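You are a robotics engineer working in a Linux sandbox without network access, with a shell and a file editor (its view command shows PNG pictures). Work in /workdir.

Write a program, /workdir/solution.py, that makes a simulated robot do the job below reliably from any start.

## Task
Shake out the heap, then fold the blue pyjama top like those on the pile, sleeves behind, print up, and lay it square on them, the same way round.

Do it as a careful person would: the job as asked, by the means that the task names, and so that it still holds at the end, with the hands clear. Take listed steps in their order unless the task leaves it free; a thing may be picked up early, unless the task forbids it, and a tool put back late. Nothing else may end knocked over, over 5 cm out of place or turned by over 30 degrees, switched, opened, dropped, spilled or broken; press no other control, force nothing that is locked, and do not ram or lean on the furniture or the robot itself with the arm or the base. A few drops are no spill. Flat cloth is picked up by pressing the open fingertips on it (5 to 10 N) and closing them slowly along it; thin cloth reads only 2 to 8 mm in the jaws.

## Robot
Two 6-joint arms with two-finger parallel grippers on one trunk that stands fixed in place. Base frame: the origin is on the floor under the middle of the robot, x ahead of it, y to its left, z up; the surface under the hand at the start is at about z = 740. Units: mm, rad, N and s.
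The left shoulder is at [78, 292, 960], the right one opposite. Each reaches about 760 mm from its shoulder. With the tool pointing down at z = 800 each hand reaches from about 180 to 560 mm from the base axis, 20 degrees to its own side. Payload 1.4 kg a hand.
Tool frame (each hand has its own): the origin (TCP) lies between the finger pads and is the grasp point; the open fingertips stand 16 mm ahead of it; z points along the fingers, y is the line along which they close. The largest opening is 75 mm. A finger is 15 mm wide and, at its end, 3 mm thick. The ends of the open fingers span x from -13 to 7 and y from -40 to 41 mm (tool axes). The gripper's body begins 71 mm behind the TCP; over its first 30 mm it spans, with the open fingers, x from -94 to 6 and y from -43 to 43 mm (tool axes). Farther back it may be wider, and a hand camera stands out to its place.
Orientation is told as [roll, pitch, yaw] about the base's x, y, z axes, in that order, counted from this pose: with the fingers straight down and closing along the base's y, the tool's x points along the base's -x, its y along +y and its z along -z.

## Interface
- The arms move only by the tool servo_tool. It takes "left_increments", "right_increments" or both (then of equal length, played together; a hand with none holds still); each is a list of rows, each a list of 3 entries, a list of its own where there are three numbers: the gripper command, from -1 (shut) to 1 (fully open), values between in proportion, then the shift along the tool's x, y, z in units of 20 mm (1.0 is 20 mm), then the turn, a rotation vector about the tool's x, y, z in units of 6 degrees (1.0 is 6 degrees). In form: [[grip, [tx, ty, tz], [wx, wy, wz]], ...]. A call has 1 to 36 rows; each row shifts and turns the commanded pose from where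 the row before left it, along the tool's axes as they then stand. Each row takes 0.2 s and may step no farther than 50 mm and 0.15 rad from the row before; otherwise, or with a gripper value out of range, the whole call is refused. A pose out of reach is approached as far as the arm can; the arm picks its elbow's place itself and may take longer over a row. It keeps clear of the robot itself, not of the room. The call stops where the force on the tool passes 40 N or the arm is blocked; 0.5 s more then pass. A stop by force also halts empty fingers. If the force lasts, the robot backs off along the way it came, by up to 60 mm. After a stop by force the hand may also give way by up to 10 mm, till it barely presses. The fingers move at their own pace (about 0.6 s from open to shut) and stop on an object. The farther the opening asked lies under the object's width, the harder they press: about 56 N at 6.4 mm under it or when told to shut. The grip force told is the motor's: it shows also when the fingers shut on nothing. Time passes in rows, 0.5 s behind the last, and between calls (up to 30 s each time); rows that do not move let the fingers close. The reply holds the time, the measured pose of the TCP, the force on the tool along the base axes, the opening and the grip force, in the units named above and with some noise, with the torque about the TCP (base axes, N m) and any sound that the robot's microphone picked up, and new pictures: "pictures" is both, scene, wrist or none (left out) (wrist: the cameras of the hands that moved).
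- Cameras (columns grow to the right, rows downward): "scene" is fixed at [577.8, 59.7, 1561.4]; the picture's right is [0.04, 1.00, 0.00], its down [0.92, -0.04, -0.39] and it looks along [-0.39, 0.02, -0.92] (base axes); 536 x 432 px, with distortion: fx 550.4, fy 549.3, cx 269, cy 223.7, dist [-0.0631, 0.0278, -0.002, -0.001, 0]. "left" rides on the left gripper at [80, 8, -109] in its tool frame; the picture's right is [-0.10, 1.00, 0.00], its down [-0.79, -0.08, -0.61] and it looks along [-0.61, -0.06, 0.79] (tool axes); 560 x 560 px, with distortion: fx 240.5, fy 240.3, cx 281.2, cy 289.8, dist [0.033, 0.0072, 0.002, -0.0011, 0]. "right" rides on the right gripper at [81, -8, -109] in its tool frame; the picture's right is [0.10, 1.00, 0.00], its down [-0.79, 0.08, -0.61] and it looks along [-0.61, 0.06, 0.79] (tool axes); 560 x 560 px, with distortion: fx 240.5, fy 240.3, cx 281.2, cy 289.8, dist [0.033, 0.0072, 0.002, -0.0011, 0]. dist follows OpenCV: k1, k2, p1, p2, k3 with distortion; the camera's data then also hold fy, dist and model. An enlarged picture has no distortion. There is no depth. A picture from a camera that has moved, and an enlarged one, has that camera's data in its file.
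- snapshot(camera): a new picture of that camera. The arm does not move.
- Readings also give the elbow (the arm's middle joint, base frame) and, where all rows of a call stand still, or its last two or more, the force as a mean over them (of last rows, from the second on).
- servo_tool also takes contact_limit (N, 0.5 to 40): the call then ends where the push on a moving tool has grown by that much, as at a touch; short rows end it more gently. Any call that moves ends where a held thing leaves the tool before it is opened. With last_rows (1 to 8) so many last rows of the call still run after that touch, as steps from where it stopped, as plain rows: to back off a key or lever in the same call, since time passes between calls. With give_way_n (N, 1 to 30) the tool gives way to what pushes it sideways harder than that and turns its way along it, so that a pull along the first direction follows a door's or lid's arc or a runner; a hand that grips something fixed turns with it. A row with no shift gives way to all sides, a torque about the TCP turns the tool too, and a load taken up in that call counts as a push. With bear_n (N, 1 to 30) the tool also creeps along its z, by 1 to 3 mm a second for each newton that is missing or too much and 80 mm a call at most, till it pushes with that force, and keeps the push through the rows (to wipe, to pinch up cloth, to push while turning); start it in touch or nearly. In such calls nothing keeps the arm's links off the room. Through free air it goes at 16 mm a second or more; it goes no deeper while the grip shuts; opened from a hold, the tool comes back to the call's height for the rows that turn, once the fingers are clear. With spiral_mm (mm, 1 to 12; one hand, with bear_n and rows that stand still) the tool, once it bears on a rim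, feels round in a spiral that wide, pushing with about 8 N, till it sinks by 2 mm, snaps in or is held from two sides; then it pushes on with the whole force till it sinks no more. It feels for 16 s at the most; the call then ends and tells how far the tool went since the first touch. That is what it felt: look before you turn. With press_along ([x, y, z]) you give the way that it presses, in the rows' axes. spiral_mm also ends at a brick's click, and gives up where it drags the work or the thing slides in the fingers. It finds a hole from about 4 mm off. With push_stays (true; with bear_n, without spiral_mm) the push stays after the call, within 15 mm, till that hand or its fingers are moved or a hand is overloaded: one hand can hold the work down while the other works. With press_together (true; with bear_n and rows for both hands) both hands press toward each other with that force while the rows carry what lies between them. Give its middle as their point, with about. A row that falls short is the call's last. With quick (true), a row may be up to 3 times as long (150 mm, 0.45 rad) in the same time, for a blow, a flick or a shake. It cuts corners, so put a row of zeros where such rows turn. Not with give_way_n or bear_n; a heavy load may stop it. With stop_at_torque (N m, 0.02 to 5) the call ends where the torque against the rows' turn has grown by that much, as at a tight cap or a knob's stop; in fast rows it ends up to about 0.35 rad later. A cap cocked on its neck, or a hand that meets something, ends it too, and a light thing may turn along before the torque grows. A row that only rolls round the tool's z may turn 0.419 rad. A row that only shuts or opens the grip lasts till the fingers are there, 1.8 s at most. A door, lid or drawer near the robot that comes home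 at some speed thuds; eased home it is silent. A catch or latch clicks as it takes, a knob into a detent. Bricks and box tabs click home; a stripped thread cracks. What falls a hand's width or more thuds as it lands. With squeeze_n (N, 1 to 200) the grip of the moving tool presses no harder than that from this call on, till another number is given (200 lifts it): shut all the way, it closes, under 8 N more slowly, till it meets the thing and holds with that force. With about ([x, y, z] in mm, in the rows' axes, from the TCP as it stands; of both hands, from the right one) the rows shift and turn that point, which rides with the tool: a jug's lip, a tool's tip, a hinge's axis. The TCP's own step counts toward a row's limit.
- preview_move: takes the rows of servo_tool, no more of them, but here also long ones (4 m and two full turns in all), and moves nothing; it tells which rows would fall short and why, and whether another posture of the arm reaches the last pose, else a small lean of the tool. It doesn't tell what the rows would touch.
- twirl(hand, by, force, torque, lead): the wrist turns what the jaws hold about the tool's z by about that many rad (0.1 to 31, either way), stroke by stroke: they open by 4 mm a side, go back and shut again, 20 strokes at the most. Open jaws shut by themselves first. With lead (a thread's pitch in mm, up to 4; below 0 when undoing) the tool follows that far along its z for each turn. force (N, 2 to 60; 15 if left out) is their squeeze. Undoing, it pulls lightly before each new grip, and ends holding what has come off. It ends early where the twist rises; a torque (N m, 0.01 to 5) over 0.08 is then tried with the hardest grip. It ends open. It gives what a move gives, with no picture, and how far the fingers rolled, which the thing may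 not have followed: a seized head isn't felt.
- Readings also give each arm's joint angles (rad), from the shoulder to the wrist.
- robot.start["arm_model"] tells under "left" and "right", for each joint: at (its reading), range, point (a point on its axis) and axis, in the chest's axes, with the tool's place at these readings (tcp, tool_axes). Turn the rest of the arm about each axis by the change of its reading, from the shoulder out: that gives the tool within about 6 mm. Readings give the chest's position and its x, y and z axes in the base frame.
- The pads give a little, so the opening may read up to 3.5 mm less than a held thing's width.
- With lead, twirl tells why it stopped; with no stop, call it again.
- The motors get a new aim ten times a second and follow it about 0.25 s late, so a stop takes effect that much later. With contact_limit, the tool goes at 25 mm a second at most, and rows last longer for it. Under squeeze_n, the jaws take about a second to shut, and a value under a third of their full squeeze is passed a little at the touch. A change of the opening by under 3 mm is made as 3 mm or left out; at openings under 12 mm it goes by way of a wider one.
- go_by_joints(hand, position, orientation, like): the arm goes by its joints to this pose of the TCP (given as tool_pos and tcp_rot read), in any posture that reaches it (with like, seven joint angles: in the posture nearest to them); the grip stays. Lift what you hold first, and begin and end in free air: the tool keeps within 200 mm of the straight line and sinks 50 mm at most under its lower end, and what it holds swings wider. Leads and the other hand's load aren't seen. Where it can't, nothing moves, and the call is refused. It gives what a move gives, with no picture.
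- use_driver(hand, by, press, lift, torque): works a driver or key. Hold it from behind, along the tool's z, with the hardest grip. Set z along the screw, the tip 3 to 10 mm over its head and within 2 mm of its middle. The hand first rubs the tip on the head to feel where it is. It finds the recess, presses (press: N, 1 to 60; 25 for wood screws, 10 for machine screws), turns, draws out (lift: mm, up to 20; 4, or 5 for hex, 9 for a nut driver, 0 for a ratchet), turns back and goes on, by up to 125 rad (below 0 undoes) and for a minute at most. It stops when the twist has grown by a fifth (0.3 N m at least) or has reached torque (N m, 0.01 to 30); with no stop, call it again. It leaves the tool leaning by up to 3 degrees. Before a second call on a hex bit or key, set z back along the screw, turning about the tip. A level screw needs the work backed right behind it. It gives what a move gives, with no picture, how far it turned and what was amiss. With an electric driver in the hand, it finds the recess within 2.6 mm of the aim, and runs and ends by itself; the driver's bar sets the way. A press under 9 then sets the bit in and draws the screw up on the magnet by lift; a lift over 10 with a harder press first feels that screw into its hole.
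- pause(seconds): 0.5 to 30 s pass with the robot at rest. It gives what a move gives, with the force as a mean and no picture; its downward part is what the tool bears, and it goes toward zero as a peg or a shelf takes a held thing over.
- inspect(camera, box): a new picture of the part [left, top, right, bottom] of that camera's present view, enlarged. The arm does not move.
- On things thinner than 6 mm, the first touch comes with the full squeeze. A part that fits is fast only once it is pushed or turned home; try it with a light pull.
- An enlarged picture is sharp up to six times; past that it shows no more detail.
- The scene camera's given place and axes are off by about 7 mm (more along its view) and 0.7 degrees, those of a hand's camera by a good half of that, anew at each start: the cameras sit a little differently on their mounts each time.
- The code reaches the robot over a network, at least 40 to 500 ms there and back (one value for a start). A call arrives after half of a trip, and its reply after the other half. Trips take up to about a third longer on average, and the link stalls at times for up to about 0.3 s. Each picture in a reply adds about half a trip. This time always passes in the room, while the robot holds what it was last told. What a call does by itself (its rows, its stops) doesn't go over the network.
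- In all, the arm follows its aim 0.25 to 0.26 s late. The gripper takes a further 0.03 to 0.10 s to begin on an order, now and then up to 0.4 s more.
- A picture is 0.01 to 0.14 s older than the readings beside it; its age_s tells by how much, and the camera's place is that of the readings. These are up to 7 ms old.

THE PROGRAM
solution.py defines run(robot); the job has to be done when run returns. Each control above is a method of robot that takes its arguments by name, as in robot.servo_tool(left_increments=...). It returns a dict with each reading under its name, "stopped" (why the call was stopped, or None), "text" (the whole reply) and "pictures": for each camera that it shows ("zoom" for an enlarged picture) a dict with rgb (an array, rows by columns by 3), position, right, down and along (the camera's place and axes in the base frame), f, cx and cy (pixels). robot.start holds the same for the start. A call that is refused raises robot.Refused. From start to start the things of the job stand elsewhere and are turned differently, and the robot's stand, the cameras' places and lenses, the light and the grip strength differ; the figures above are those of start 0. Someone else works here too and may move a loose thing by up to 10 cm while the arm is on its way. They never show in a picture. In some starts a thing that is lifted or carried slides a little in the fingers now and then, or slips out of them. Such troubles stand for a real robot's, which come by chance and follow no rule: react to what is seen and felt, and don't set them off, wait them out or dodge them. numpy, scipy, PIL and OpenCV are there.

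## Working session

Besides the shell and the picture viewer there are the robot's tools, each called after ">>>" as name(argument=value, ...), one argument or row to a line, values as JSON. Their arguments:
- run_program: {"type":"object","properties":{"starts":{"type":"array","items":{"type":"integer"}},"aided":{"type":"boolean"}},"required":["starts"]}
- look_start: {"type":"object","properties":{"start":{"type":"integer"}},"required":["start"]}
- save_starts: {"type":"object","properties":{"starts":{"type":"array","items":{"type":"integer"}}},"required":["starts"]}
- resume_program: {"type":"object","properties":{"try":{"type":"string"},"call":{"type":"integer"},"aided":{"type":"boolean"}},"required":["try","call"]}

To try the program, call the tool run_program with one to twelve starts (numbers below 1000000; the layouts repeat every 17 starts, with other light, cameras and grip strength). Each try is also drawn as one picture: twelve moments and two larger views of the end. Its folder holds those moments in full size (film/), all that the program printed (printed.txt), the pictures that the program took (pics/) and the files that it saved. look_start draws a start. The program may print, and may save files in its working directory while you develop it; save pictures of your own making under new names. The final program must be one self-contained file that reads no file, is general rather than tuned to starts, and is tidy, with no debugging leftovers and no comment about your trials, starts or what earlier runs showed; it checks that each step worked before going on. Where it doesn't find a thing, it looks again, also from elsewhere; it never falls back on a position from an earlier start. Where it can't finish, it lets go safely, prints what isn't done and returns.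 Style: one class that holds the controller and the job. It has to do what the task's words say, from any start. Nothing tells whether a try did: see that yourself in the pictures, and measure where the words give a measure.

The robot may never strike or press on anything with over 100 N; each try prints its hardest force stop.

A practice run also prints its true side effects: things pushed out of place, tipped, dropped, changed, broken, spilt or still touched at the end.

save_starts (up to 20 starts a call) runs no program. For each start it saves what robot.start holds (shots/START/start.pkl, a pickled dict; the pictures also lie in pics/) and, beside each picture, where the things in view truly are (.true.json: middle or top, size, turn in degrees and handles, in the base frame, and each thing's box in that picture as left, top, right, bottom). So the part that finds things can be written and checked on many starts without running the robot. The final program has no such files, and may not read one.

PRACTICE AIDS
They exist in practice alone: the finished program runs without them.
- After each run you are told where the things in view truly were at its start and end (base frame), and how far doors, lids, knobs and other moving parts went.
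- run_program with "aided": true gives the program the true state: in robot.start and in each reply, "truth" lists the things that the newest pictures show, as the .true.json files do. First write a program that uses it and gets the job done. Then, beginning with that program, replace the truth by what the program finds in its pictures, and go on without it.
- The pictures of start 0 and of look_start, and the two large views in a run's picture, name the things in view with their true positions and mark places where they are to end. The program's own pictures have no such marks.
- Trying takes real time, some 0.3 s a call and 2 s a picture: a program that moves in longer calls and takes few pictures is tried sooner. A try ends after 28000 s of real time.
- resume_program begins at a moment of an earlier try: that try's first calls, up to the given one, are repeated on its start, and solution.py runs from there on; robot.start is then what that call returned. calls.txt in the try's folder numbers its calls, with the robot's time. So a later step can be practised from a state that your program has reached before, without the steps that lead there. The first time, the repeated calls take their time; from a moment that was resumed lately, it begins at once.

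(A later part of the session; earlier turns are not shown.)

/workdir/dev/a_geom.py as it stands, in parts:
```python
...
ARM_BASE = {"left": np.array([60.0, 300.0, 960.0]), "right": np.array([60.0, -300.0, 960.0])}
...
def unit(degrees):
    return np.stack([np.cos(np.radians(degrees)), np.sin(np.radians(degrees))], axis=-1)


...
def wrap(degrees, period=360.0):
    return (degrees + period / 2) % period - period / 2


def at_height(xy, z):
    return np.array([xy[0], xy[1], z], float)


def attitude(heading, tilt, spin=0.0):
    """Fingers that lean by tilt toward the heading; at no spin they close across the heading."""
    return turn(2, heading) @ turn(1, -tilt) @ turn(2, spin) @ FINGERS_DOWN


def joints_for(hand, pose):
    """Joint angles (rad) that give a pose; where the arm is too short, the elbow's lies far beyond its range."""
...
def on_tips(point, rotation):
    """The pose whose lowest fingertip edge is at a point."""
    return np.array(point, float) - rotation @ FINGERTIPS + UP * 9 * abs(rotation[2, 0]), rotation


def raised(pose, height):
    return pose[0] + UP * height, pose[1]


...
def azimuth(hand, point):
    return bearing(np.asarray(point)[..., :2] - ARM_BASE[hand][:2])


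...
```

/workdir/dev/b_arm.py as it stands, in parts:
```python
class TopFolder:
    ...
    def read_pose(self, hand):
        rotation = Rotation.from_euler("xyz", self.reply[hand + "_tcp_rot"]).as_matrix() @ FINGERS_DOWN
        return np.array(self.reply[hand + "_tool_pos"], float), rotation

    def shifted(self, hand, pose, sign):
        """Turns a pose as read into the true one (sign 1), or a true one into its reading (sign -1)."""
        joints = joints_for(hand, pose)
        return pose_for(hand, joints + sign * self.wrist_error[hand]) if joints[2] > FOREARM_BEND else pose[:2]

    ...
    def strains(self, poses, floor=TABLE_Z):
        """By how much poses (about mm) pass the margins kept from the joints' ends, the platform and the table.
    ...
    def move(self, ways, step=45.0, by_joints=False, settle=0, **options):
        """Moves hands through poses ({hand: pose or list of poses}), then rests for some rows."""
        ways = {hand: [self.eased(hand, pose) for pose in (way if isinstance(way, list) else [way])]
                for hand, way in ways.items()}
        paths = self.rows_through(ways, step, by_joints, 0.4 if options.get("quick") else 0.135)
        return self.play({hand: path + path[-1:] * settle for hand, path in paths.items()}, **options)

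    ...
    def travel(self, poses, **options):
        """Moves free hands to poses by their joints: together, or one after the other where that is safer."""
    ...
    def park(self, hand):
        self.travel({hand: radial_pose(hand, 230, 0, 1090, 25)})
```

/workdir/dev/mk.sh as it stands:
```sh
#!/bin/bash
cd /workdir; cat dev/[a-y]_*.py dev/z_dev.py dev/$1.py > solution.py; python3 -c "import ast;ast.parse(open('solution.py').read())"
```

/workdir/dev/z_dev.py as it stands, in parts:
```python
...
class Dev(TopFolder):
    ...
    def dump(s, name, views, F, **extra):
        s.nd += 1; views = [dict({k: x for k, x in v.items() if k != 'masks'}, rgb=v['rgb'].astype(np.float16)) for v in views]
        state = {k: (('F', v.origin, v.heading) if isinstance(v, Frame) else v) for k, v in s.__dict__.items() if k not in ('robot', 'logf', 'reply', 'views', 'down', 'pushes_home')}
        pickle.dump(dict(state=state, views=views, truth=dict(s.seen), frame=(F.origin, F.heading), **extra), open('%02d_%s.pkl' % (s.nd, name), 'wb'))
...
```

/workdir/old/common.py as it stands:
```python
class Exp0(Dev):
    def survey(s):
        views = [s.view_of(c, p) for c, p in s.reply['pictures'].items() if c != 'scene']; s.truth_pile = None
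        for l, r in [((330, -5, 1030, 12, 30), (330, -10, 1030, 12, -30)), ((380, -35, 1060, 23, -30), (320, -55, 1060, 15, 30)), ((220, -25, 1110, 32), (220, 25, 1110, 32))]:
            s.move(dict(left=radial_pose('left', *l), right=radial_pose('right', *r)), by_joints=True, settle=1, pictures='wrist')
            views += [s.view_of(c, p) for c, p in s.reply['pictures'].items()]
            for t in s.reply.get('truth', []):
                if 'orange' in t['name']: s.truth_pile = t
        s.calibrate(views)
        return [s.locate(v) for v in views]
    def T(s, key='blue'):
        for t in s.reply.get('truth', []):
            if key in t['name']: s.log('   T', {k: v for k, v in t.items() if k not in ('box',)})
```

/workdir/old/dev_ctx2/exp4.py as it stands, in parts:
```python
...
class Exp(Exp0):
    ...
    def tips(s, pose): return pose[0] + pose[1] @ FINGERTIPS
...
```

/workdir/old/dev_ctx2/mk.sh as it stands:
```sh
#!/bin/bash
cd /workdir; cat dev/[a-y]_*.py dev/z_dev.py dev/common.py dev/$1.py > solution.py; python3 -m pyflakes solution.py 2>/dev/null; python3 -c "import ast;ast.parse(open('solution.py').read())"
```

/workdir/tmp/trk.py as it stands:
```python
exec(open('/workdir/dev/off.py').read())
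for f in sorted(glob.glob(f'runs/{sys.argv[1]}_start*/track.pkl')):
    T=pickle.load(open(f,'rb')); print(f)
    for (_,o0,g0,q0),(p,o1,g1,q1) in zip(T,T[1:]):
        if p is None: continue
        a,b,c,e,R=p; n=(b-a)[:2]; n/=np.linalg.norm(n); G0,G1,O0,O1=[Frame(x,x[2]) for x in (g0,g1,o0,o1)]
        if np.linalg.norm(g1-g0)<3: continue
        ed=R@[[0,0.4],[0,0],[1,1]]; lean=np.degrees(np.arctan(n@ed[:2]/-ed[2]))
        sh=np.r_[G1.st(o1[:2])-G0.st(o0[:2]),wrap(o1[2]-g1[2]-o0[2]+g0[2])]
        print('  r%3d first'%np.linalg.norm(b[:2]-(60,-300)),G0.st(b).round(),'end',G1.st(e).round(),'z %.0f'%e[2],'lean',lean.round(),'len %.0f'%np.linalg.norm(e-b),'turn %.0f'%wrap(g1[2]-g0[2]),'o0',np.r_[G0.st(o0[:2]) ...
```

```bash
cd /workdir; cat dev/c_eye.py
```

```text
    # --------------------------------------------------------------- cameras

    def view_of(self, camera, picture):
        """A picture with its lens and, for a hand's camera, the joints and the camera's seat on the tool."""
        left, _, right = np.linalg.svd(np.array([picture["right"], picture["down"], picture["along"]], float).T)
        view = dict(camera=camera, rgb=self.balanced(camera, picture["rgb"]), position=np.array(picture["position"], float),
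                    rotation=left @ right, dist=np.array(picture.get("dist", np.zeros(5)), float),
                    lens=np.array([[picture["f"], 0, picture["cx"]],
                                   [0, picture.get("fy", picture["f"]), picture["cy"]], [0, 0, 1]], float))
        if camera in HANDS:
            position, rotation = self.read_pose(camera)
            view["joints"] = joints_for(camera, (position, rotation))
            view["seat"] = rotation.T @ (view["position"] - position), rotation.T @ view["rotation"]
        view["lines"] = self.find_lines(view)
        return view

    def balanced(self, camera, rgb):
        """The picture with the pale surroundings of that camera's first picture as grey of value 1."""
        rgb = rgb.astype(np.float32)
        if camera not in self.white:
            value = rgb.mean(axis=2)
            self.white[camera] = np.median(rgb[value > np.percentile(value, 75)], axis=0)
        return rgb / self.white[camera]

    @staticmethod
    def rays(view, pixels):
        """Unit rays through pixels, in the camera's axes."""
        flat = cv2.undistortPoints(np.asarray(pixels, float).reshape(-1, 1, 2), view["lens"], view["dist"])
        rays = np.c_[flat.reshape(-1, 2), np.ones(len(flat))]
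        return rays / np.linalg.norm(rays, axis=1)[:, None]

    @staticmethod
    def project(view, points):
        """Pixels at which points appear; far outside the picture for points that the lens doesn't cover."""
        local = (points - view["position"]) @ view["rotation"]
        depth = np.maximum(local[..., 2], 1e-3)
        x, y = local[..., 0] / depth, local[..., 1] / depth
        covered = x * x + y * y < 3.5
        x, y = np.where(covered, x, 2.0), np.where(covered, y, 2.0)
        k1, k2, p1, p2, k3 = view["dist"]
        r2 = x * x + y * y
        gain = 1 + r2 * (k1 + r2 * (k2 + r2 * k3))
        u = view["lens"][0, 0] * (x * gain + 2 * p1 * x * y + p2 * (r2 + 2 * x * x)) + view["lens"][0, 2]
        v = view["lens"][1, 1] * (y * gain + p1 * (r2 + 2 * y * y) + 2 * p2 * x * y) + view["lens"][1, 2]
        return np.where(covered, u, -99).astype(np.float32), np.where(covered, v, -99).astype(np.float32)

    def find_lines(self, view):
        """Straight edges of the room: the rays to their two ends and their lengths in pixels."""
        rgb = cv2.GaussianBlur(view["rgb"], (0, 0), 0.8)
        grey = rgb.mean(axis=2)
        white = np.percentile(grey, 99)
        stretched = np.clip((grey / white - 0.25) * 340, 0, 255).astype(np.uint8)
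        found = cv2.createLineSegmentDetector(0, 0.8, 0.6, 0.6).detect(stretched)[0]
        ends = np.zeros((0, 2, 2)) if found is None else found.reshape(-1, 2, 2)
        other = (rgb.max(axis=2) < 0.3 * white) | (rgb[..., 2] > 1.3 * rgb[..., 0])
        other = cv2.dilate(other.astype(np.uint8), np.ones((9, 9)))
        along = ends[:, :1] + (ends[:, 1:] - ends[:, :1]) * np.linspace(0, 1, 7)[:, None]
        on_other = ndimage.map_coordinates(other, [along[..., 1], along[..., 0]], order=0, mode="nearest")
        length = np.linalg.norm(ends[:, 0] - ends[:, 1], axis=1)
        keep = (length > 18) & (on_other.mean(axis=1) < 0.5)
        if not keep.any():
            return np.zeros((0, 3)), np.zeros((0, 3)), np.zeros(0)
        return self.rays(view, ends[keep, 0]), self.rays(view, ends[keep, 1]), length[keep]

    @staticmethod
    def line_planes(view):
        """Normals of the planes through the camera and each line, and how far (rad) each may be off."""
        first, second, length = view["lines"]
        normals = np.cross(first, second)
        return normals / np.linalg.norm(normals, axis=1)[:, None], 0.002 + 0.35 / length

    def line_score(self, view, rotations, blur):
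        """How well the lines run along the room's axes under each camera-to-room rotation."""
        normals, error = self.line_planes(view)
        off = np.abs(np.einsum("mij,nj->mni", rotations, normals)).min(axis=2)
        return (np.sqrt(view["lines"][2]) * np.exp(-0.5 * (off / np.hypot(error, blur)) ** 2)).sum(axis=1)

    def align(self, view, guess, leeway, blurs):
        """Refines a camera-to-room rotation on the lines; gives it with its information matrix."""
        normals, error = self.line_planes(view)
        rotation = guess
        for blur in blurs:
            turned = normals @ rotation.T
            axis = np.abs(turned).argmin(axis=1)
            off, spread = turned[np.arange(len(turned)), axis], np.hypot(error, blur)
            weight = 1 / spread ** 2 / (1 + (off / spread / 2) ** 2) ** 2
            slope = np.cross(turned, np.eye(3)[axis])
            information = slope.T @ (slope * weight[:, None]) + np.eye(3) / leeway ** 2
            pull = slope.T @ (weight * off) + to_rotvec(rotation @ guess.T) / leeway ** 2
            rotation = from_rotvec(-np.linalg.solve(information, pull)) @ rotation
        return rotation, information

    def camera_pose(self, view, wrist_error, mount_error):
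        position, rotation = pose_for(view["camera"], view["joints"] + wrist_error)
        seat = view["seat"][0] + self.seat_error[view["camera"]]
        return position + rotation @ seat, rotation @ from_rotvec(mount_error) @ view["seat"][1]

    def seat_camera(self, hand, views):
        """Finds where a camera truly sits on its hand from where the open fingertips show in its views."""
        views = [view for view in views if view["camera"] == hand]
        grey = np.max([cv2.GaussianBlur(view["rgb"].mean(axis=2), (0, 0), 0.6) for view in views], axis=0)
        seat, rotation = views[0]["seat"]
        on_tool = dict(views[0], position=seat, rotation=from_rotvec(self.mount_error[hand]) @ rotation)
        tips = []
        for side in (-1, 1):
            grid = Frame((0, side * OPEN_TIP[1]), 0, (-35, 30), (-18, 18), 0.25)
            patch = cv2.remap(grey, *self.project(on_tool, grid.points(OPEN_TIP[2])), cv2.INTER_LINEAR)
            finger = grid.cells(patch <= (np.percentile(patch, 3) + np.percentile(patch, 80)) / 2)
            tips.append(at_height(grid.xy(*finger[finger[:, 0] > finger[:, 0].max() - 2].mean(axis=0)), OPEN_TIP[2]))
        scale = 2 * OPEN_TIP[1] / np.linalg.norm(tips[1] - tips[0])
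        error = OPEN_TIP * (1, 0, 1) - scale * (np.mean(tips, axis=0) - seat) - seat
        if np.linalg.norm(error) < 20:
            self.seat_error[hand] = error

    def calibrate(self, views):
        """Finds the room's yaw and the offsets of the wrist joints from the room's straight lines."""
        views = [view for view in views if view["camera"] in HANDS and len(view["lines"][2]) > 10]
        span = np.radians(np.arange(-7.5, 7.6, 1.5))
        leans = from_rotvec(np.stack(np.meshgrid(span, span, [0.0]), -1).reshape(-1, 3))
        yaws = np.arange(-45, 45, 1.5)
        tries = np.array([turn(2, -yaw) for yaw in yaws])[:, None] @ leans
        scores = [self.line_score(view, tries.reshape(-1, 3, 3) @ view["rotation"], 0.012).reshape(len(yaws), -1)
                  for view in views]
        yaw = yaws[np.argmax(ndimage.gaussian_filter1d(sum(score.max(axis=1) for score in scores), 1, mode="wrap"))]
        tries = (np.array([turn(2, -yaw - step) for step in np.arange(-6, 6.1, 1.5)])[:, None] @ leans).reshape(-1, 3, 3)
        measured = []
        for view in views:
            guesses = tries @ view["rotation"]
            best = np.argsort(-self.line_score(view, guesses, 0.012))[:6]
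            fits = [self.align(view, guess, 0.07, (0.02, 0.012, 0.008, 0.004, 0.002, 0, 0)) for guess in guesses[best]]
            rotation, information = max(fits, key=lambda fit: self.line_score(view, fit[0][None], 0.002)[0])
            spread = np.linalg.inv(information) + np.eye(3) * np.radians(0.25) ** 2
            measured.append((view, rotation, np.linalg.cholesky(np.linalg.inv(spread)).T))

        def unpack(values, hand):
            own = values[1 + 6 * HANDS.index(hand):][:6]
            return np.r_[0, 0, 0, own[:3]], own[3:]

        def misfit(values):
            parts = [values[1:] / np.radians([3, 3, 3, 0.4, 0.4, 0.4] * 2)]
            for view, rotation, weight in measured:
                modelled = turn(2, -values[0]) @ self.camera_pose(view, *unpack(values, view["camera"]))[1]
                off = weight @ to_rotvec(rotation @ modelled.T)
                parts.append(off / (1 + off @ off / 9) ** 0.4)
            return np.concatenate(parts)

        fit = least_squares(misfit, np.r_[yaw, np.zeros(12)], x_scale=np.r_[1, np.full(12, 0.02)])
        self.room_yaw = fit.x[0]
        for hand in HANDS:
            self.wrist_error[hand], self.mount_error[hand] = unpack(fit.x, hand)
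            self.seat_camera(hand, views)

    def locate(self, view):
        """Gives a view its true place and axes."""
        to_room = turn(2, -self.room_yaw)
        if view["camera"] in HANDS:
            hand = view["camera"]
            _, rotation = self.camera_pose(view, self.wrist_error[hand], self.mount_error[hand])
            refined = to_room.T @ self.align(view, to_room @ rotation, 0.007, (0.015, 0.008, 0.004, 0.002, 0))[0]
            sag = to_rotvec(refined @ rotation.T)[:2] @ unit(np.degrees(view["joints"][0]) + 90)
            wrist_error = self.wrist_error[hand] + [0, 0, 0, sag, 0, 0]
            view["position"] = self.camera_pose(view, wrist_error, self.mount_error[hand])[0]
            view["rotation"] = refined
        return view
```

```bash
cd /workdir; ls runs/026_start3 | head -30; head -c 1500 runs/026_start3/calls.txt; echo; sed -n 1,90p runs/026_start3/log.txt | cut -c1-200; cat dev/off.py
```

```text
01_pile.pkl
02_pile.pkl
03_pile.pkl
04_pile.pkl
05_pile.pkl
06_pile.pkl
07_pile.pkl
08_pile.pkl
09_pile.pkl
calls.txt
film
film.png
log.txt
pics
printed.txt
solution.py
track.pkl
1 3.0 s servo_tool
2 7.5 s servo_tool
3 11.2 s servo_tool
4 18.5 s servo_tool
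5 26.3 s servo_tool
6 27.5 s servo_tool
7 31.7 s servo_tool
8 33.1 s servo_tool
9 34.9 s servo_tool
10 39.0 s servo_tool
11 40.2 s servo_tool
12 42.0 s servo_tool
13 44.4 s servo_tool
14 47.8 s servo_tool
15 52.2 s servo_tool
16 54.0 s servo_tool
17 55.5 s servo_tool
18 56.7 s servo_tool
19 58.0 s servo_tool
20 59.4 s servo_tool
21 60.8 s servo_tool
22 62.2 s servo_tool
23 63.2 s servo_tool
24 65.1 s servo_tool
25 67.1 s servo_tool
26 71.5 s servo_tool
27 73.3 s servo_tool
28 74.5 s servo_tool
29 75.8 s servo_tool
30 77.0 s servo_tool
31 78.2 s servo_tool
32 79.5 s servo_tool
33 80.5 s servo_tool
34 82.3 s servo_tool
35 84.6 s servo_tool
36 90.2 s servo_tool
37 92.1 s servo_tool
38 93.3 s servo_tool
39 94.6 s servo_tool
40 95.8 s servo_tool
41 97.2 s servo_tool
42 98.2 s servo_tool
43 100.2 s servo_tool
44 103.0 s servo_tool
45 107.9 s servo_tool
46 109.7 s servo_tool
47 111.0 s servo_tool
48 112.2 s servo_tool
49 113.6 s servo_tool
50 114.9 s servo_tool
51 116.2 s servo_tool
52 117.4 s servo_tool
53 118.6 s servo_tool
54 119.8 s servo_tool
55 120.8 s servo_tool
56 122.8 s servo_tool
57 125.1 s servo_tool
58 130.1 s servo_tool
59 131.9 s servo_tool
60 133.1 s servo_tool
61 134.3 s servo_tool
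62 135.3 s servo_tool
63 136.4 s servo_tool
64 138.2 s servo_tool
65 140.4 s servo_tool
66 144.8 s servo_tool

3 {'PUSH_LEAN': 14, 'PUSH_Z': 751}
t 3.0 real 4  | l [ 387  346 1030] e[-4 -1 -5] F[-2 -1 -2] g74.9 | r [ 385 -357 1030] e[-1 -1 -6] F[3 0 1] g74.9
t 7.5 real 10  | l [ 371   82 1060] e[-1  0  1] F[-1  1  0] g74.9 | r [ 244 -562 1060] e[ 2  1 -6] F[ 1  0 -1] g74.9
t 11.2 real 15  | l [ 259  207 1110] e[ 3 -2  3] F[ 1 -1  2] g74.9 | r [ 259 -207 1110] e[-2  3  0] F[2 0 2] g74.9
t 18.5 real 26  | r [ 337 -486 1015] e[1 0 1] F[-4  3 -3] g74.9
pile score 0.93 692
PILE right true [ 375. -511.] -31.0 seen [-1.7 -0.6] 0 green [-5.5  7.2] -3.0
LAYOUT (array([ 373., -511.]), -31) (array([500., -10.]), 0) (array([530., 126.]), -55) (array([ 450., -255.]), -65) [874, 408, -235, 895]
t 26.3 real 39  | l [ 290  300 1090] e[-1 -1  0] F[ 1 -1 -1] g74.9
t 27.5 real 42  | r [ 336 -486 1024] e[ 1  0 -5] F[ 2 -2 -1] g74.9
pile score 0.93 684
PILE right true [ 375. -511.] -31.0 seen [-2.6 -1.3] 0 green [-5.5  7.2] -3.0
t 31.7 real 55  | r [ 369 -510  848] e[-2 -1  5] F[ 4 -2  2] g74.9
t 33.1 real 56  | r [ 369 -510  803] e[-2 -1  5] F[ 2 -2  0] g74.9
t 34.9 real 59  | r [ 369 -510  757] e[ 3 -3 34] F[-2  1 16] g74.9
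t 39.0 real 67  | r [ 448 -283  757] e[  9 -20  32] F[ 4 -6 16] g74.9
t 40.2 real 70  | r [ 442 -266  757] e[ 14 -24  32] F[ 4 -5 16] g74.9
t 42.0 real 74  | r [ 456 -291  858] e[-2  0 -6] F[ 0 -1 -4] g74.9
t 44.4 real 77  | r [ 405 -287 1024] e[ 3  0 -5] F[4 0 0] g74.9
pile score 0.91 711
PILE right true [ 457. -296.] -61.0 seen [ 1.6 -3.1] -2 green [-3.7 -2.5] -3.0
t 47.8 real 84  | r [ 410 -299 1024] e[1 3 1] F[ 0  0 -1] g74.9
pile score 0.91 702
PILE right true [ 457. -296.] -61.0 seen [ 2.6 -2.7] -1 green [-3.7 -2.5] -3.0
pile at [ 455.9 -299.6] -62 off [-38.6 223.4] -31
push to [ 481.9 -418.3] -53
t 52.2 real 93  | r [ 399 -144  855] e[-2  1  5] F[0 0 2] g0.0
t 54.0 real 95  | r [ 399 -144  767] e[0 3 4] F[ 0 -1  2] g0.0
t 55.5 real 96  | r [ 409 -161  766] e[-2  3  2] F[1 1 1] g0.0
t 56.7 real 98  | r [ 421 -179  764] e[-3  1 -1] F[2 2 0] g0.0
t 58.0 real 99  | r [ 423 -210  767] e[-6  4 -6] F[ 4  4 -1] g0.0
t 59.4 real 102  | r [ 427 -241  772] e[-4  6 -4] F[3 3 0] g0.0
t 60.8 real 104  | r [ 429 -274  771] e[1 9 2] F[4 4 0] g0.0
t 62.2 real 107  | r [ 428 -307  766] e[ 9 12  8] F[2 5 4] g0.0
t 63.2 real 108  | r [ 423 -310  761] e[13 14 13] F[4 6 9] g0.0
heights [2, -2, -6, 2, 6, 8, 8]
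t 65.1 real 111  | r [ 424 -276  874] e[-4 -1 -9] F[ 1 -1 -2] g0.0
t 67.1 real 113  | r [ 424 -402 1029] e[-3 -4 -2] F[-4  2 -3] g74.9
pile score 0.92 699
PILE right true [ 493. -398.] -57.0 seen [-0.3  0.7] 0 green [-15.3   0.4] -3.0
pile at [ 493.5 -397.4] -57 off [ 44.2 159.2] -26
push to [ 525.6 -361.9] -34
t 71.5 real 123  | r [ 422 -554  856] e[-2  2  1] F[-7  8 -1] g0.0
t 73.3 real 125  | r [ 422 -554  768] e[ 1 -2  5] F[-1  1  2] g0.0
t 74.5 real 125  | r [ 436 -540  766] e[-1 -2  4] F[-1  0  2] g0.0
t 75.8 real 126  | r [ 451 -525  763] e[-2 -2  1] F[-2  1  2] g0.0
t 77.0 real 127  | r [ 479 -514  765] e[-2 -4  3] F[-6  4  1] g0.0
t 78.2 real 129  | r [ 508 -503  764] e[ 0 -5  6] F[-7  5  2] g0.0
t 79.5 real 131  | r [ 535 -491  761] e[ 0 -7  7] F[-9  5  2] g0.0
t 80.5 real 133  | r [ 535 -489  759] e[ 2 -8  9] F[ 0 -2  1] g0.0
heights [4, -2, 2, 4, 2, 2]
t 82.3 real 135  | r [ 519 -514  868] e[ -1   2 -14] F[ 6 -5 -1] g0.0
t 84.6 real 138  | r [ 450 -352 1034] e[ 7  1 -3] F[ 5 -1  1] g74.9
pile score 0.82 683
PILE right true [ 517. -363.] -31.0 seen [-3.6 -5.8] -1 green [-15.6  -7. ] -15.0
pile at [ 510.9 -366.1] -32 off [ 42.9 195. ] -1
push to [ 489.7 -415.6] -23
t 90.2 real 147  | r [ 549 -228  859] e[-4  0  6] F[-2 -1  1] g0.0
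t 92.1 real 149  | r [ 549 -228  771] e[2 3 5] F[1 0 1] g0.0
t 93.3 real 150  | r [ 541 -246  769] e[1 2 2] F[-13  -4   1] g0.0
t 94.6 real 152  | r [ 531 -264  768] e[4 4 3] F[-7 -2  2] g0.0
t 95.8 real 153  | r [ 512 -289  768] e[9 7 4] F[7 1 1] g0.0
t 97.2 real 155  | r [ 492 -314  767] e[7 7 6] F[-6 -1  4] g0.0
t 98.2 real 157  | r [ 491 -315  765] e[7 7 7] F[6 3 2] g0.0
heights [2, 1, 2, 2, 2]
t 100.2 real 160  | r [ 506 -289  871] e[  0   1 -10] F[ 1  1 -1] g0.0
t 103.0 real 163  | r [ 416 -396 1034] e[ 2 -1 -4] F[3 0 2] g74.9
pile score 0.84 681
PILE right true [ 497. -404.] -17.0 seen [-5.2 -5.5] 0 green [-15.3  -4.7] -14.0
pile at [ 490.4 -407.8] -17 off [ 47.  148.7] 14
push to [ 370.2 -502.7] -32
t 107.9 real 169  | r [ 593 -294  856] e[-4 -1  2] F[-6 -2  1] g0.0
t 109.7 real 171  | r [ 593 -294  768] e[1 2 9] F[-4 -2  1] g0.0
t 111.0 real 172  | r [ 587 -312  766] e[1 5 5] F[-12  -2   0] g0.0
t 112.2 real 173  | r [ 578 -332  762] e[1 4 4] F[ 5  0 -1] g0.0
t 113.6 real 175  | r [ 561 -353  762] e[5 5 4] F[0 0 0] g0.0
t 114.9 real 176  | r [ 543 -373  762] e[10  8  2] F[4 1 0] g0.0
t 116.2 real 178  | r [ 523 -395  763] e[ 4  8 -5] F[-5 -1  0] g0.0
t 117.4 real 180  | r [ 507 -416  770] e[ 6  7 -5] F[-8  1  1] g0.0
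t 118.6 real 182  | r [ 491 -436  771] e[ 7  7 -2] F[2 1 1] g0.0
t 119.8 real 184  | r [ 473 -455  768] e[7 8 3] F[8 1 2] g0.0
t 120.8 real 185  | r [ 473 -456  764] e[7 9 6] F[2 2 4] g0.0
heights [5, 0, 0, -2, -7, 0, 3, 5, 5]
t 122.8 real 187  | r [ 488 -427  871] e[ -1   3 -10] F[11  0 -1] g0.0
t 125.1 real 190  | r [ 333 -478 1024] e[ 7 -8 -2] F[ 3 -1  1] g74.9
pile score 0.89 684
PILE right true [ 395. -505.] -31.0 seen [-3.9 -1.2] 0 green [-10.3   5.5] -14.0
pile at [ 391. -504.] -31 off [11.8 14.9] 0
push to [ 378.  -510.9] -32
t 130.1 real 198  | r [ 518 -416  856] e[-3  1  4] F[-6  0 -1] g0.0
import sys, glob, pickle, time, os; sys.path.insert(0,'/workdir/dev')
from vis import grid, label, save
src=''.join(open(f).read() for f in sorted(glob.glob('/workdir/dev/[a-y]_*.py'))); exec(compile(src,'core','exec'))
np.set_printoptions(precision=1, suppress=True, linewidth=200)
def revive(path):
    d=pickle.load(open(glob.glob(path)[0],'rb')); s=TopFolder.__new__(TopFolder); s.seat_error={h:np.zeros(3) for h in HANDS}; s.__dict__.update({k:Frame(*v[1:]) if isinstance(v,tuple) and v[:1]==('F',) else v for k,v in d['state'].items()}); s.note=lambda *a:None
    for v in d['views']: v['rgb']=v['rgb'].astype(np.float32)
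    return s,d
def plane(box,res,z):
    X,Y=np.meshgrid(np.arange(box[1],box[0],-res),np.arange(box[3],box[2],-res),indexing='ij'); return np.stack([X,Y,np.full(X.shape,z)],-1).astype(float)
def mosaic(s,views,box,res,z=740):
    P=plane(box,res,z); acc=np.zeros(P.shape); W=np.zeros(P.shape[:2])
    for v in views:
        u,w=s.project(v,P); im=cv2.remap(v['rgb'],u,w,cv2.INTER_LINEAR)*190
        ok=cv2.erode(((v['rgb'].max(-1)>0.36)|(v['rgb'].max(-1)>1.5*v['rgb'].min(-1)+0.02)).astype(np.uint8),np.ones((5,5)))
        ok=cv2.remap(ok,u,w,cv2.INTER_NEAREST)*1e9/np.linalg.norm(P-v['position'],axis=-1)**3
        acc+=im*ok[...,None]; W+=ok
    return (acc/np.maximum(W,1e-6)[...,None]).clip(0,255).astype(np.uint8)

def u8(v): return (v['rgb']*190).clip(0,255).astype(np.uint8)
def top(s,v,box,res,z=742): return cv2.remap(u8(v),*s.project(v,plane(box,res,z)),cv2.INTER_LINEAR)
def px(p,box,res): return (int(round((box[3]-p[1])/res)),int(round((box[1]-p[0])/res)))
```

```bash
cd /workdir; for s in 4 5 8; do echo == $s; grep -n -B4 -A3 -i "stop" runs/026_start$s/log.txt | cut -c1-330; done; python3 tmp/trk.py 026 | cut -c1-170
```

```text
== 4
78-t 102.4 real 162  | r [ 534 -337  769] e[3 0 8] F[5 0 1] g0.0
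79-t 103.4 real 163  | r [ 523 -352  767] e[4 2 6] F[-11   0   2] g0.0
80-t 104.4 real 164  | r [ 509 -369  763] e[4 2 4] F[-7  0  0] g0.0
81-t 105.4 real 166  | r [ 485 -385  764] e[8 5 6] F[-3  2  1] g0.0
82:t 106.4 real 167 ['stopped in row 3 (right hand): the force on the tool passed its limit at 40 N (the readings are from after the stop); the commanded pose is now the measured one'] | r [ 457 -402  762] e[22 19 -1] F[-4 -1  1] g0.0
83-heights [6, 0, 2]
84-t 107.9 real 168  | r [ 491 -365  860] e[ 2 -3 -7] F[7 0 0] g0.0
85-t 109.9 real 170  | r [ 404 -487 1038] e[ 4 -4 -2] F[ 2 -1  0] g74.5
== 5
43-t 74.7 real 140  | r [403  -6 856] e[-3 -2  6] F[-2 -2  0] g0.0
44-t 76.4 real 145  | r [403  -6 768] e[ 1  3 11] F[1 0 2] g0.0
45-t 77.6 real 151  | r [410 -24 767] e[2 1 7] F[0 2 1] g0.0
46-t 78.8 real 157  | r [416 -43 762] e[1 3 7] F[0 0 2] g0.0
47:t 80.0 real 164 ['stopped in row 2 (right hand): the force on the tool passed its limit at 40 N (the readings are from after the stop); the commanded pose is now the measured one'] | r [413 -70 761] e[-1 18 -3] F[-1 -1  0] g0.0
48-heights [7, 2]
49-t 81.6 real 174  | r [402 -32 857] e[ 3  0 -7] F[10 10  1] g0.0
50-t 84.4 real 179  | r [ 384 -328 1015] e[ 6 -4 -3] F[5 0 2] g74.9
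== 8
67-t 97.9 real 164  | r [ 531 -214  768] e[ 1 -1  9] F[-6 -3  2] g0.0
68-t 98.9 real 165  | r [ 532 -234  765] e[2 4 5] F[-12  -4   2] g0.0
69-t 99.9 real 166  | r [ 531 -255  762] e[1 2 3] F[-6 -2  0] g0.0
70-t 100.9 real 168  | r [ 521 -279  762] e[4 7 3] F[9 4 1] g0.0
71:t 102.0 real 169 ['stopped in row 2 (right hand): the force on the tool passed its limit at 40 N (the readings are from after the stop); the commanded pose is now the measured one'] | r [ 508 -306  762] e[ 7 20 -2] F[-9 -2  1] g0.0
72-heights [5, -1, 0]
73-t 103.4 real 170  | r [ 514 -264  861] e[ -1   1 -11] F[ 4  1 -2] g0.0
74-t 105.8 real 174  | r [ 402 -475 1029] e[-1 -2 -7] F[ 4 -2  2] g74.9
runs/026_start1/track.pkl
  r379 first [-124.   25.] end [-127.   23.] z 755 lean [37. 22.] len 126 turn 4 o0 [ 6. -6.  2.] shear [-4. -1.  1.] 
  r449 first [-101.   80.] end [-101.   75.] z 755 lean [27. 37.] len 124 turn 35 o0 [ 2. -7.  3.] shear [-7. -0.  0.] ***
  r524 first [59. 96.] end [43. 88.] z 763 lean [28. 27.] len 153 turn -20 o0 [-5. -7.  3.] shear [1. 7. 0.] ***
  r512 first [ 69. 103.] end [44. 89.] z 750 lean [29. 29.] len 162 turn -25 o0 [-4. -0.  3.] shear [ 6. -2.  1.] ***
  r390 first [-17.  92.] end [-37.  91.] z 751 lean [29. 25.] len 125 turn 27 o0 [ 3. -2.  4.] shear [-5.  9.  0.] ***
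  r360 first [ -3. 105.] end [-27.  80.] z 759 lean [38. 20.] len 161 turn 16 o0 [-3.  7.  4.] shear [ -2. -10.   0.] ***
  r394 first [-39.  89.] end [-41.  89.] z 756 lean [38. 16.] len 91 turn 20 o0 [-5. -4.  4.] shear [4. 9. 0.] ***
  r538 first [106.  42.] end [107.  36.] z 754 lean [21. 27.] len 17 turn 2 o0 [-1.  5.  4.] shear [1. 0. 0.] 
runs/026_start10/track.pkl
  r440 first [-120.   48.] end [-96.  26.] z 763 lean [40. 29.] len 159 turn -1 o0 [ 4. -0.  2.] shear [14. -4.  0.] ***
  r371 first [-106.  -28.] end [-98. -29.] z 762 lean [44. 27.] len 93 turn 14 o0 [19. -5.  2.] shear [2. 1. 0.] 
  r547 first [ 99. -85.] end [101. -77.] z 765 lean [40. 24.] len 126 turn 31 o0 [21. -3.  2.] shear [-2.  2.  3.] 
  r528 first [-15. 103.] end [-21.  67.] z 762 lean [36. 31.] len 159 turn 15 o0 [18. -1.  5.] shear [  6. -17.   8.] ***
  r517 first [ 0. 84.] end [-11.  84.] z 765 lean [42. 28.] len 100 turn 0 o0 [ 25. -18.  13.] shear [1. 1. 1.] 
runs/026_start11/track.pkl
  r380 first [-104.   18.] end [-87.  -7.] z 759 lean [35. 23.] len 89 turn 4 o0 [10.  3.  2.] shear [ 4. -1.  0.] 
  r450 first [105. -91.] end [123. -79.] z 754 lean [34. 23.] len 92 turn 18 o0 [14.  2.  2.] shear [-1.  2.  6.] ***
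  r452 first [-83.  84.] end [-92.  69.] z 760 lean [27. 38.] len 83 turn 18 o0 [13.  4.  8.] shear [-3.  2.  0.] 
  r513 first [ 33. 100.] end [18. 78.] z 760 lean [29. 28.] len 153 turn 6 o0 [10.  6.  8.] shear [ -0. -11.   1.] ***
  r411 first [-8. 87.] end [-12.  78.] z 757 lean [34. 24.] len 88 turn 11 o0 [ 9. -5.  9.] shear [-0. -5.  1.] 
  r409 first [-8. 82.] end [-13.  71.] z 762 lean [38. 21.] len 91 turn 4 o0 [  9. -10.  10.] shear [-2. -1.  0.] 
  r381 first [-97.  65.] end [-101.   62.] z 764 lean [39. 19.] len 27 turn 6 o0 [  7. -11.  10.] shear [-1. -3.  0.] 
runs/026_start14/track.pkl
  r466 first [-119.   82.] end [-113.   38.] z 754 lean [26. 19.] len 159 turn -13 o0 [-3. 11.  1.] shear [-6. -9.  0.] ***
  r433 first [-123.   36.] end [-92.   8.] z 764 lean [30. 17.] len 156 turn -3 o0 [-9.  2.  1.] shear [23. -5.  0.] ***
  r426 first [-103.    5.] end [-88.  -2.] z 766 lean [31. 16.] len 90 turn 0 o0 [15. -3.  1.] shear [ 5. -2.  1.] 
  r535 first [ 102. -110.] end [123. -55.] z 759 lean [32. 19.] len 90 turn 10 o0 [19. -5.  2.] shear [-8. 26. 14.] ***
  r568 first [ 97. -66.] end [132. -30.] z 763 lean [24.  9.] len 126 turn 17 o0 [11. 20. 16.] shear [-1. 11.  9.] ***
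  r518 first [-53. 101.] end [-30.  82.] z 757 lean [22. 21.] len 158 turn 16 o0 [10. 31. 25.] shear [ 13. -15.  -2.] ***
  r602 first [ 53. 126.] end [ 66. 105.] z 761 lean [27. 13.] len 40 turn -4 o0 [23. 16. 23.] shear [ -1. -14.  -7.] ***
runs/026_start16/track.pkl
  r283 first [-108.  -87.] end [-99. -88.] z 758 lean [38. 21.] len 91 turn 19 o0 [ 4. -4.  2.] shear [-2.  2.  1.] 
  r443 first [-92.  81.] end [-92.  78.] z 758 lean [26. 39.] len 85 turn 23 o0 [ 2. -2.  3.] shear [0. 1. 0.] 
  r530 first [75. 91.] end [61. 72.] z 761 lean [28. 32.] len 157 turn -20 o0 [ 3. -1.  3.] shear [ -6. -12.  -2.] ***
  r438 first [38. 78.] end [41. 83.] z 758 lean [28. 31.] len 148 turn -4 o0 [ -4. -13.   1.] shear [3. 5. 0.] 
  r339 first [21. 82.] end [-2. 77.] z 753 lean [33. 24.] len 160 turn 15 o0 [-1. -9.  1.] shear [-3. -4.  0.] 
  r350 first [69. 78.] end [54. 80.] z 752 lean [36. 23.] len 59 turn -11 o0 [ -3. -13.   1.] shear [1. 7. 0.] ***
  r373 first [71. 80.] end [59. 87.] z 753 lean [35. 23.] len 38 turn -9 o0 [-2. -6.  1.] shear [1. 6. 1.] ***
runs/026_start2/track.pkl
  r432 first [-120.   53.] end [-113.   40.] z 752 lean [31. 25.] len 90 turn -4 o0 [ 6. -6.  3.] shear [-1.  1.  0.] 
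  r425 first [-121.   55.] end [-111.   48.] z 749 lean [30. 25.] len 15 turn -1 o0 [ 6. -5.  2.] shear [0. 0. 1.] 
  r430 first [-120.   55.] end [-111.   47.] z 748 lean [30. 25.] len 16 turn -1 o0 [ 5. -5.  2.] shear [0. 0. 1.] 
  r431 first [-120.   55.] end [-111.   46.] z 748 lean [30. 25.] len 16 turn -1 o0 [ 5. -4.  2.] shear [-0. -1.  1.] 
  r433 first [-121.   55.] end [-111.   45.] z 748 lean [30. 25.] len 16 turn -1 o0 [ 6. -5.  2.] shear [-1.  0.  1.] 
  r422 first [-121.   41.] end [-112.   36.] z 749 lean [30. 25.] len 15 turn 0 o0 [ 5. -5.  3.] shear [ 0.  1. -1.] 
  r393 first [-119.   13.] end [-115.    8.] z 749 lean [30. 25.] len 15 turn 0 o0 [ 6. -4.  2.] shear [0. 0. 0.] 
  r439 first [-120.   57.] end [-109.   49.] z 747 lean [30. 25.] len 17 turn 0 o0 [ 5. -4.  2.] shear [ 1. -0.  0.] 
runs/026_start3/track.pkl
  r385 first [-111.   25.] end [-91.   6.] z 762 lean [36. 23.] len 122 turn 4 o0 [4. 3. 3.] shear [12. -2.  0.] ***
  r456 first [105. -91.] end [126. -59.] z 755 lean [33. 24.] len 91 turn 14 o0 [15.  0.  3.] shear [-2. 10. 12.] ***
  r474 first [-45.  90.] end [-33.  87.] z 757 lean [25. 46.] len 59 turn 15 o0 [13. 11. 15.] shear [ 0. -3. -1.] 
  r525 first [ 54. 112.] end [36. 93.] z 756 lean [28. 31.] len 159 turn -14 o0 [14.  8. 14.] shear [ -2. -11.   0.] ***
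  r467 first [ 52. 105.] end [48. 97.] z 750 lean [27. 33.] len 14 turn -1 o0 [11. -3. 14.] shear [1. 1. 0.] 
runs/026_start4/track.pkl
  r454 first [-112.   76.] end [-86.  53.] z 761 lean [27. 18.] len 154 turn -7 o0 [ 3. -0.  3.] shear [ 10. -10.  -3.] ***
  r422 first [-108.   43.] end [-87.  35.] z 763 lean [30. 17.] len 164 turn 2 o0 [ 14. -10.   0.] shear [3. 0. 0.] 
  r494 first [ 96. -99.] end [123. -53.] z 753 lean [29. 19.] len 90 turn 11 o0 [ 17. -10.   0.] shear [-5. 22. 14.] ***
  r458 first [-101.   90.] end [-110.   65.] z 745 lean [21. 31.] len 38 turn 3 o0 [11. 12. 14.] shear [ 5. -2.  0.] 
  r496 first [-48.  99.] end [-46.  89.] z 748 lean [22. 27.] len 93 turn 26 o0 [16. 10. 14.] shear [ 0. -4.  0.] 
  r561 first [ 73. 122.] end [64. 98.] z 750 lean [21. 22.] len 58 turn -5 o0 [16.  6. 14.] shear [ -3. -12.  -2.] ***
runs/026_start5/track.pkl
  r480 first [110.  27.] end [102.  18.] z 755 lean [28. 36.] len 124 turn -8 o0 [4. 1. 3.] shear [-10.  -7.  -1.] ***
  r441 first [-130.   36.] end [-129.   31.] z 743 lean [29. 28.] len 15 turn 0 o0 [-7. -7.  2.] shear [-2.  1.  0.] 
  r434 first [-128.   35.] end [-120.   -1.] z 751 lean [28. 27.] len 161 turn 5 o0 [-8. -5.  2.] shear [2. 2. 0.] 
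  r374 first [-130.   26.] end [-106.    9.] z 760 lean [35. 23.] len 124 turn 4 o0 [-6. -3.  2.] shear [17.  1.  2.] ***
  r428 first [ 92. -85.] end [112. -58.] z 751 lean [34. 24.] len 90 turn 16 o0 [11. -2.  4.] shear [0. 6. 7.] ***
  r459 first [-53.  99.] end [-47. 100.] z 750 lean [28. 32.] len 160 turn 45 o0 [11.  4. 11.] shear [-5.  4. -1.] 
  r475 first [ 73. 124.] end [57. 96.] z 758 lean [33. 24.] len 124 turn -20 o0 [ 6.  8. 10.] shear [ -3. -21.  -2.] ***
  r406 first [-13.  91.] end [-13.  94.] z 757 lean [35. 23.] len 126 turn 8 o0 [  3. -13.   8.] shear [-2.  7.  1.] ***
runs/026_start6/track.pkl
  r288 first [-115.  -36.] end [-98. -45.] z 759 lean [43. 27.] len 95 turn 16 o0 [12. 19. -5.] shear [ 3. -3.  2.] 
  r448 first [-74. 118.] end [-85.  99.] z 752 lean [32. 45.] len 96 turn 21 o0 [15. 16. -3.] shear [-2. -1.  6.] ***
  r485 first [ 35. 117.] end [ 25. 100.] z 755 lean [34. 34.] len 122 turn 6 o0 [13. 15.  3.] shear [-1. -9.  0.] ***
runs/026_start7/track.pkl
  r362 first [100. -86.] end [ 93. -68.] z 758 lean [39. 20.] len 41 turn 4 o0 [18.  3.  2.] shear [-6. 11.  3.] ***
  r313 first [-101.  -68.] end [-101.  -81.] z 758 lean [37. 22.] len 92 turn 21 o0 [12. 14.  5.] shear [ -3. -12.   0.] ***
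  r489 first [ 97. -84.] end [124. -44.] z 751 lean [33. 24.] len 127 turn 22 o0 [8. 2. 5.] shear [ 3. 16.  8.] ***
  r536 first [112. -55.] end [126. -47.] z 756 lean [28. 27.] len 126 turn 11 o0 [11. 18. 13.] shear [ 3. -1.  0.] 
  r492 first [  4. 114.] end [ -5. 106.] z 755 lean [27. 41.] len 160 turn -20 o0 [14. 17. 13.] shear [ 2. -8. -1.] ***
  r489 first [ 60. 118.] end [ 59. 137.] z 758 lean [28. 36.] len 165 turn -20 o0 [16.  9. 12.] shear [-3. -5. -1.] ***
  r263 first [-58.  94.] end [-38.  97.] z 750 lean [29. 29.] len 160 turn 23 o0 [13.  4. 11.] shear [4. 8. 0.] ***
  r365 first [111. 110.] end [72. 83.] z 759 lean [23. 41.] len 152 turn 3 o0 [17. 11. 11.] shear [-25. -31.   4.] ***
  r294 first [93. 43.] end [118.  26.] z 758 lean [27. 38.] len 124 turn -5 o0 [ -8. -20.  15.] shear [-1.  1.  0.] 
runs/026_start8/track.pkl
  r297 first [-117.  -84.] end [-105.  -89.] z 758 lean [38. 21.] len 91 turn 20 o0 [ 5. -1.  2.] shear [ 1. -4.  1.] 
  r449 first [-95.  76.] end [-111.   89.] z 755 lean [27. 38.] len 92 turn 26 o0 [ 6. -5.  3.] shear [-6. 11. -1.] ***
  r477 first [-4. 97.] end [-14. 103.] z 746 lean [30. 25.] len 38 turn 3 o0 [0. 5. 2.] shear [ 0. -0.  0.] 
  r485 first [15. 96.] end [-5. 87.] z 751 lean [30. 25.] len 125 turn 9 o0 [0. 5. 2.] shear [-3. -6.  0.] ***
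  r402 first [-41.  92.] end [-46.  93.] z 754 lean [37. 22.] len 90 turn 19 o0 [-2. -1.  2.] shear [4. 5. 1.] 
```

```bash
cd /workdir
cat > dev/exp12.py <<'E'
class Exp(Dev):
    def play(s, paths, **kw):
        ok = super().play(paths, **kw)
        if 'right' in paths and len(paths['right']) <= 36:
            s.J.append((np.array([joints_for('right', s.shifted('right', p, -1)) for p in paths['right']]), joints_for('right', s.read_pose('right')), np.array(s.reply['right_joint angles']), ok))
            pickle.dump(s.J, open('J.pkl', 'wb'))
        return ok
    def work(s):
        s.J = []; s.park('left'); rng = np.random.default_rng(s.N); s.opening['right'] = 0.0
        for k in range(9):
            while True:
                r, a, n = rng.uniform(280, 560), rng.uniform(-40, 30), rng.uniform(-180, 180)
                P = [ARM_BASE['right'][:2] + r * unit(a) + d * unit(n) for d in np.arange(0, 161, 32)]
                W = [on_tips(at_height(p, 850), attitude(n, 18, wrap(azimuth('right', p) - n - 90, 180) + 90 if 0 else 90 * np.sign(wrap(a - n)))) for p in P]
                if all(s.strains({'right': w})[0].max() < 2 and s.strains({'right': raised(w, 60)})[0].max() < 2 for w in W): break
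            s.travel({'right': raised(W[0], 60)}); s.move({'right': W[0]}, step=25, settle=1)
            for w in W[1:] + W[-1:]: s.move({'right': w}, step=16)
            s.move({'right': raised(W[-1], 60)}, step=25, settle=1)
VAR = {}
E
bash dev/mk.sh exp12
```

```text
(no output)
```

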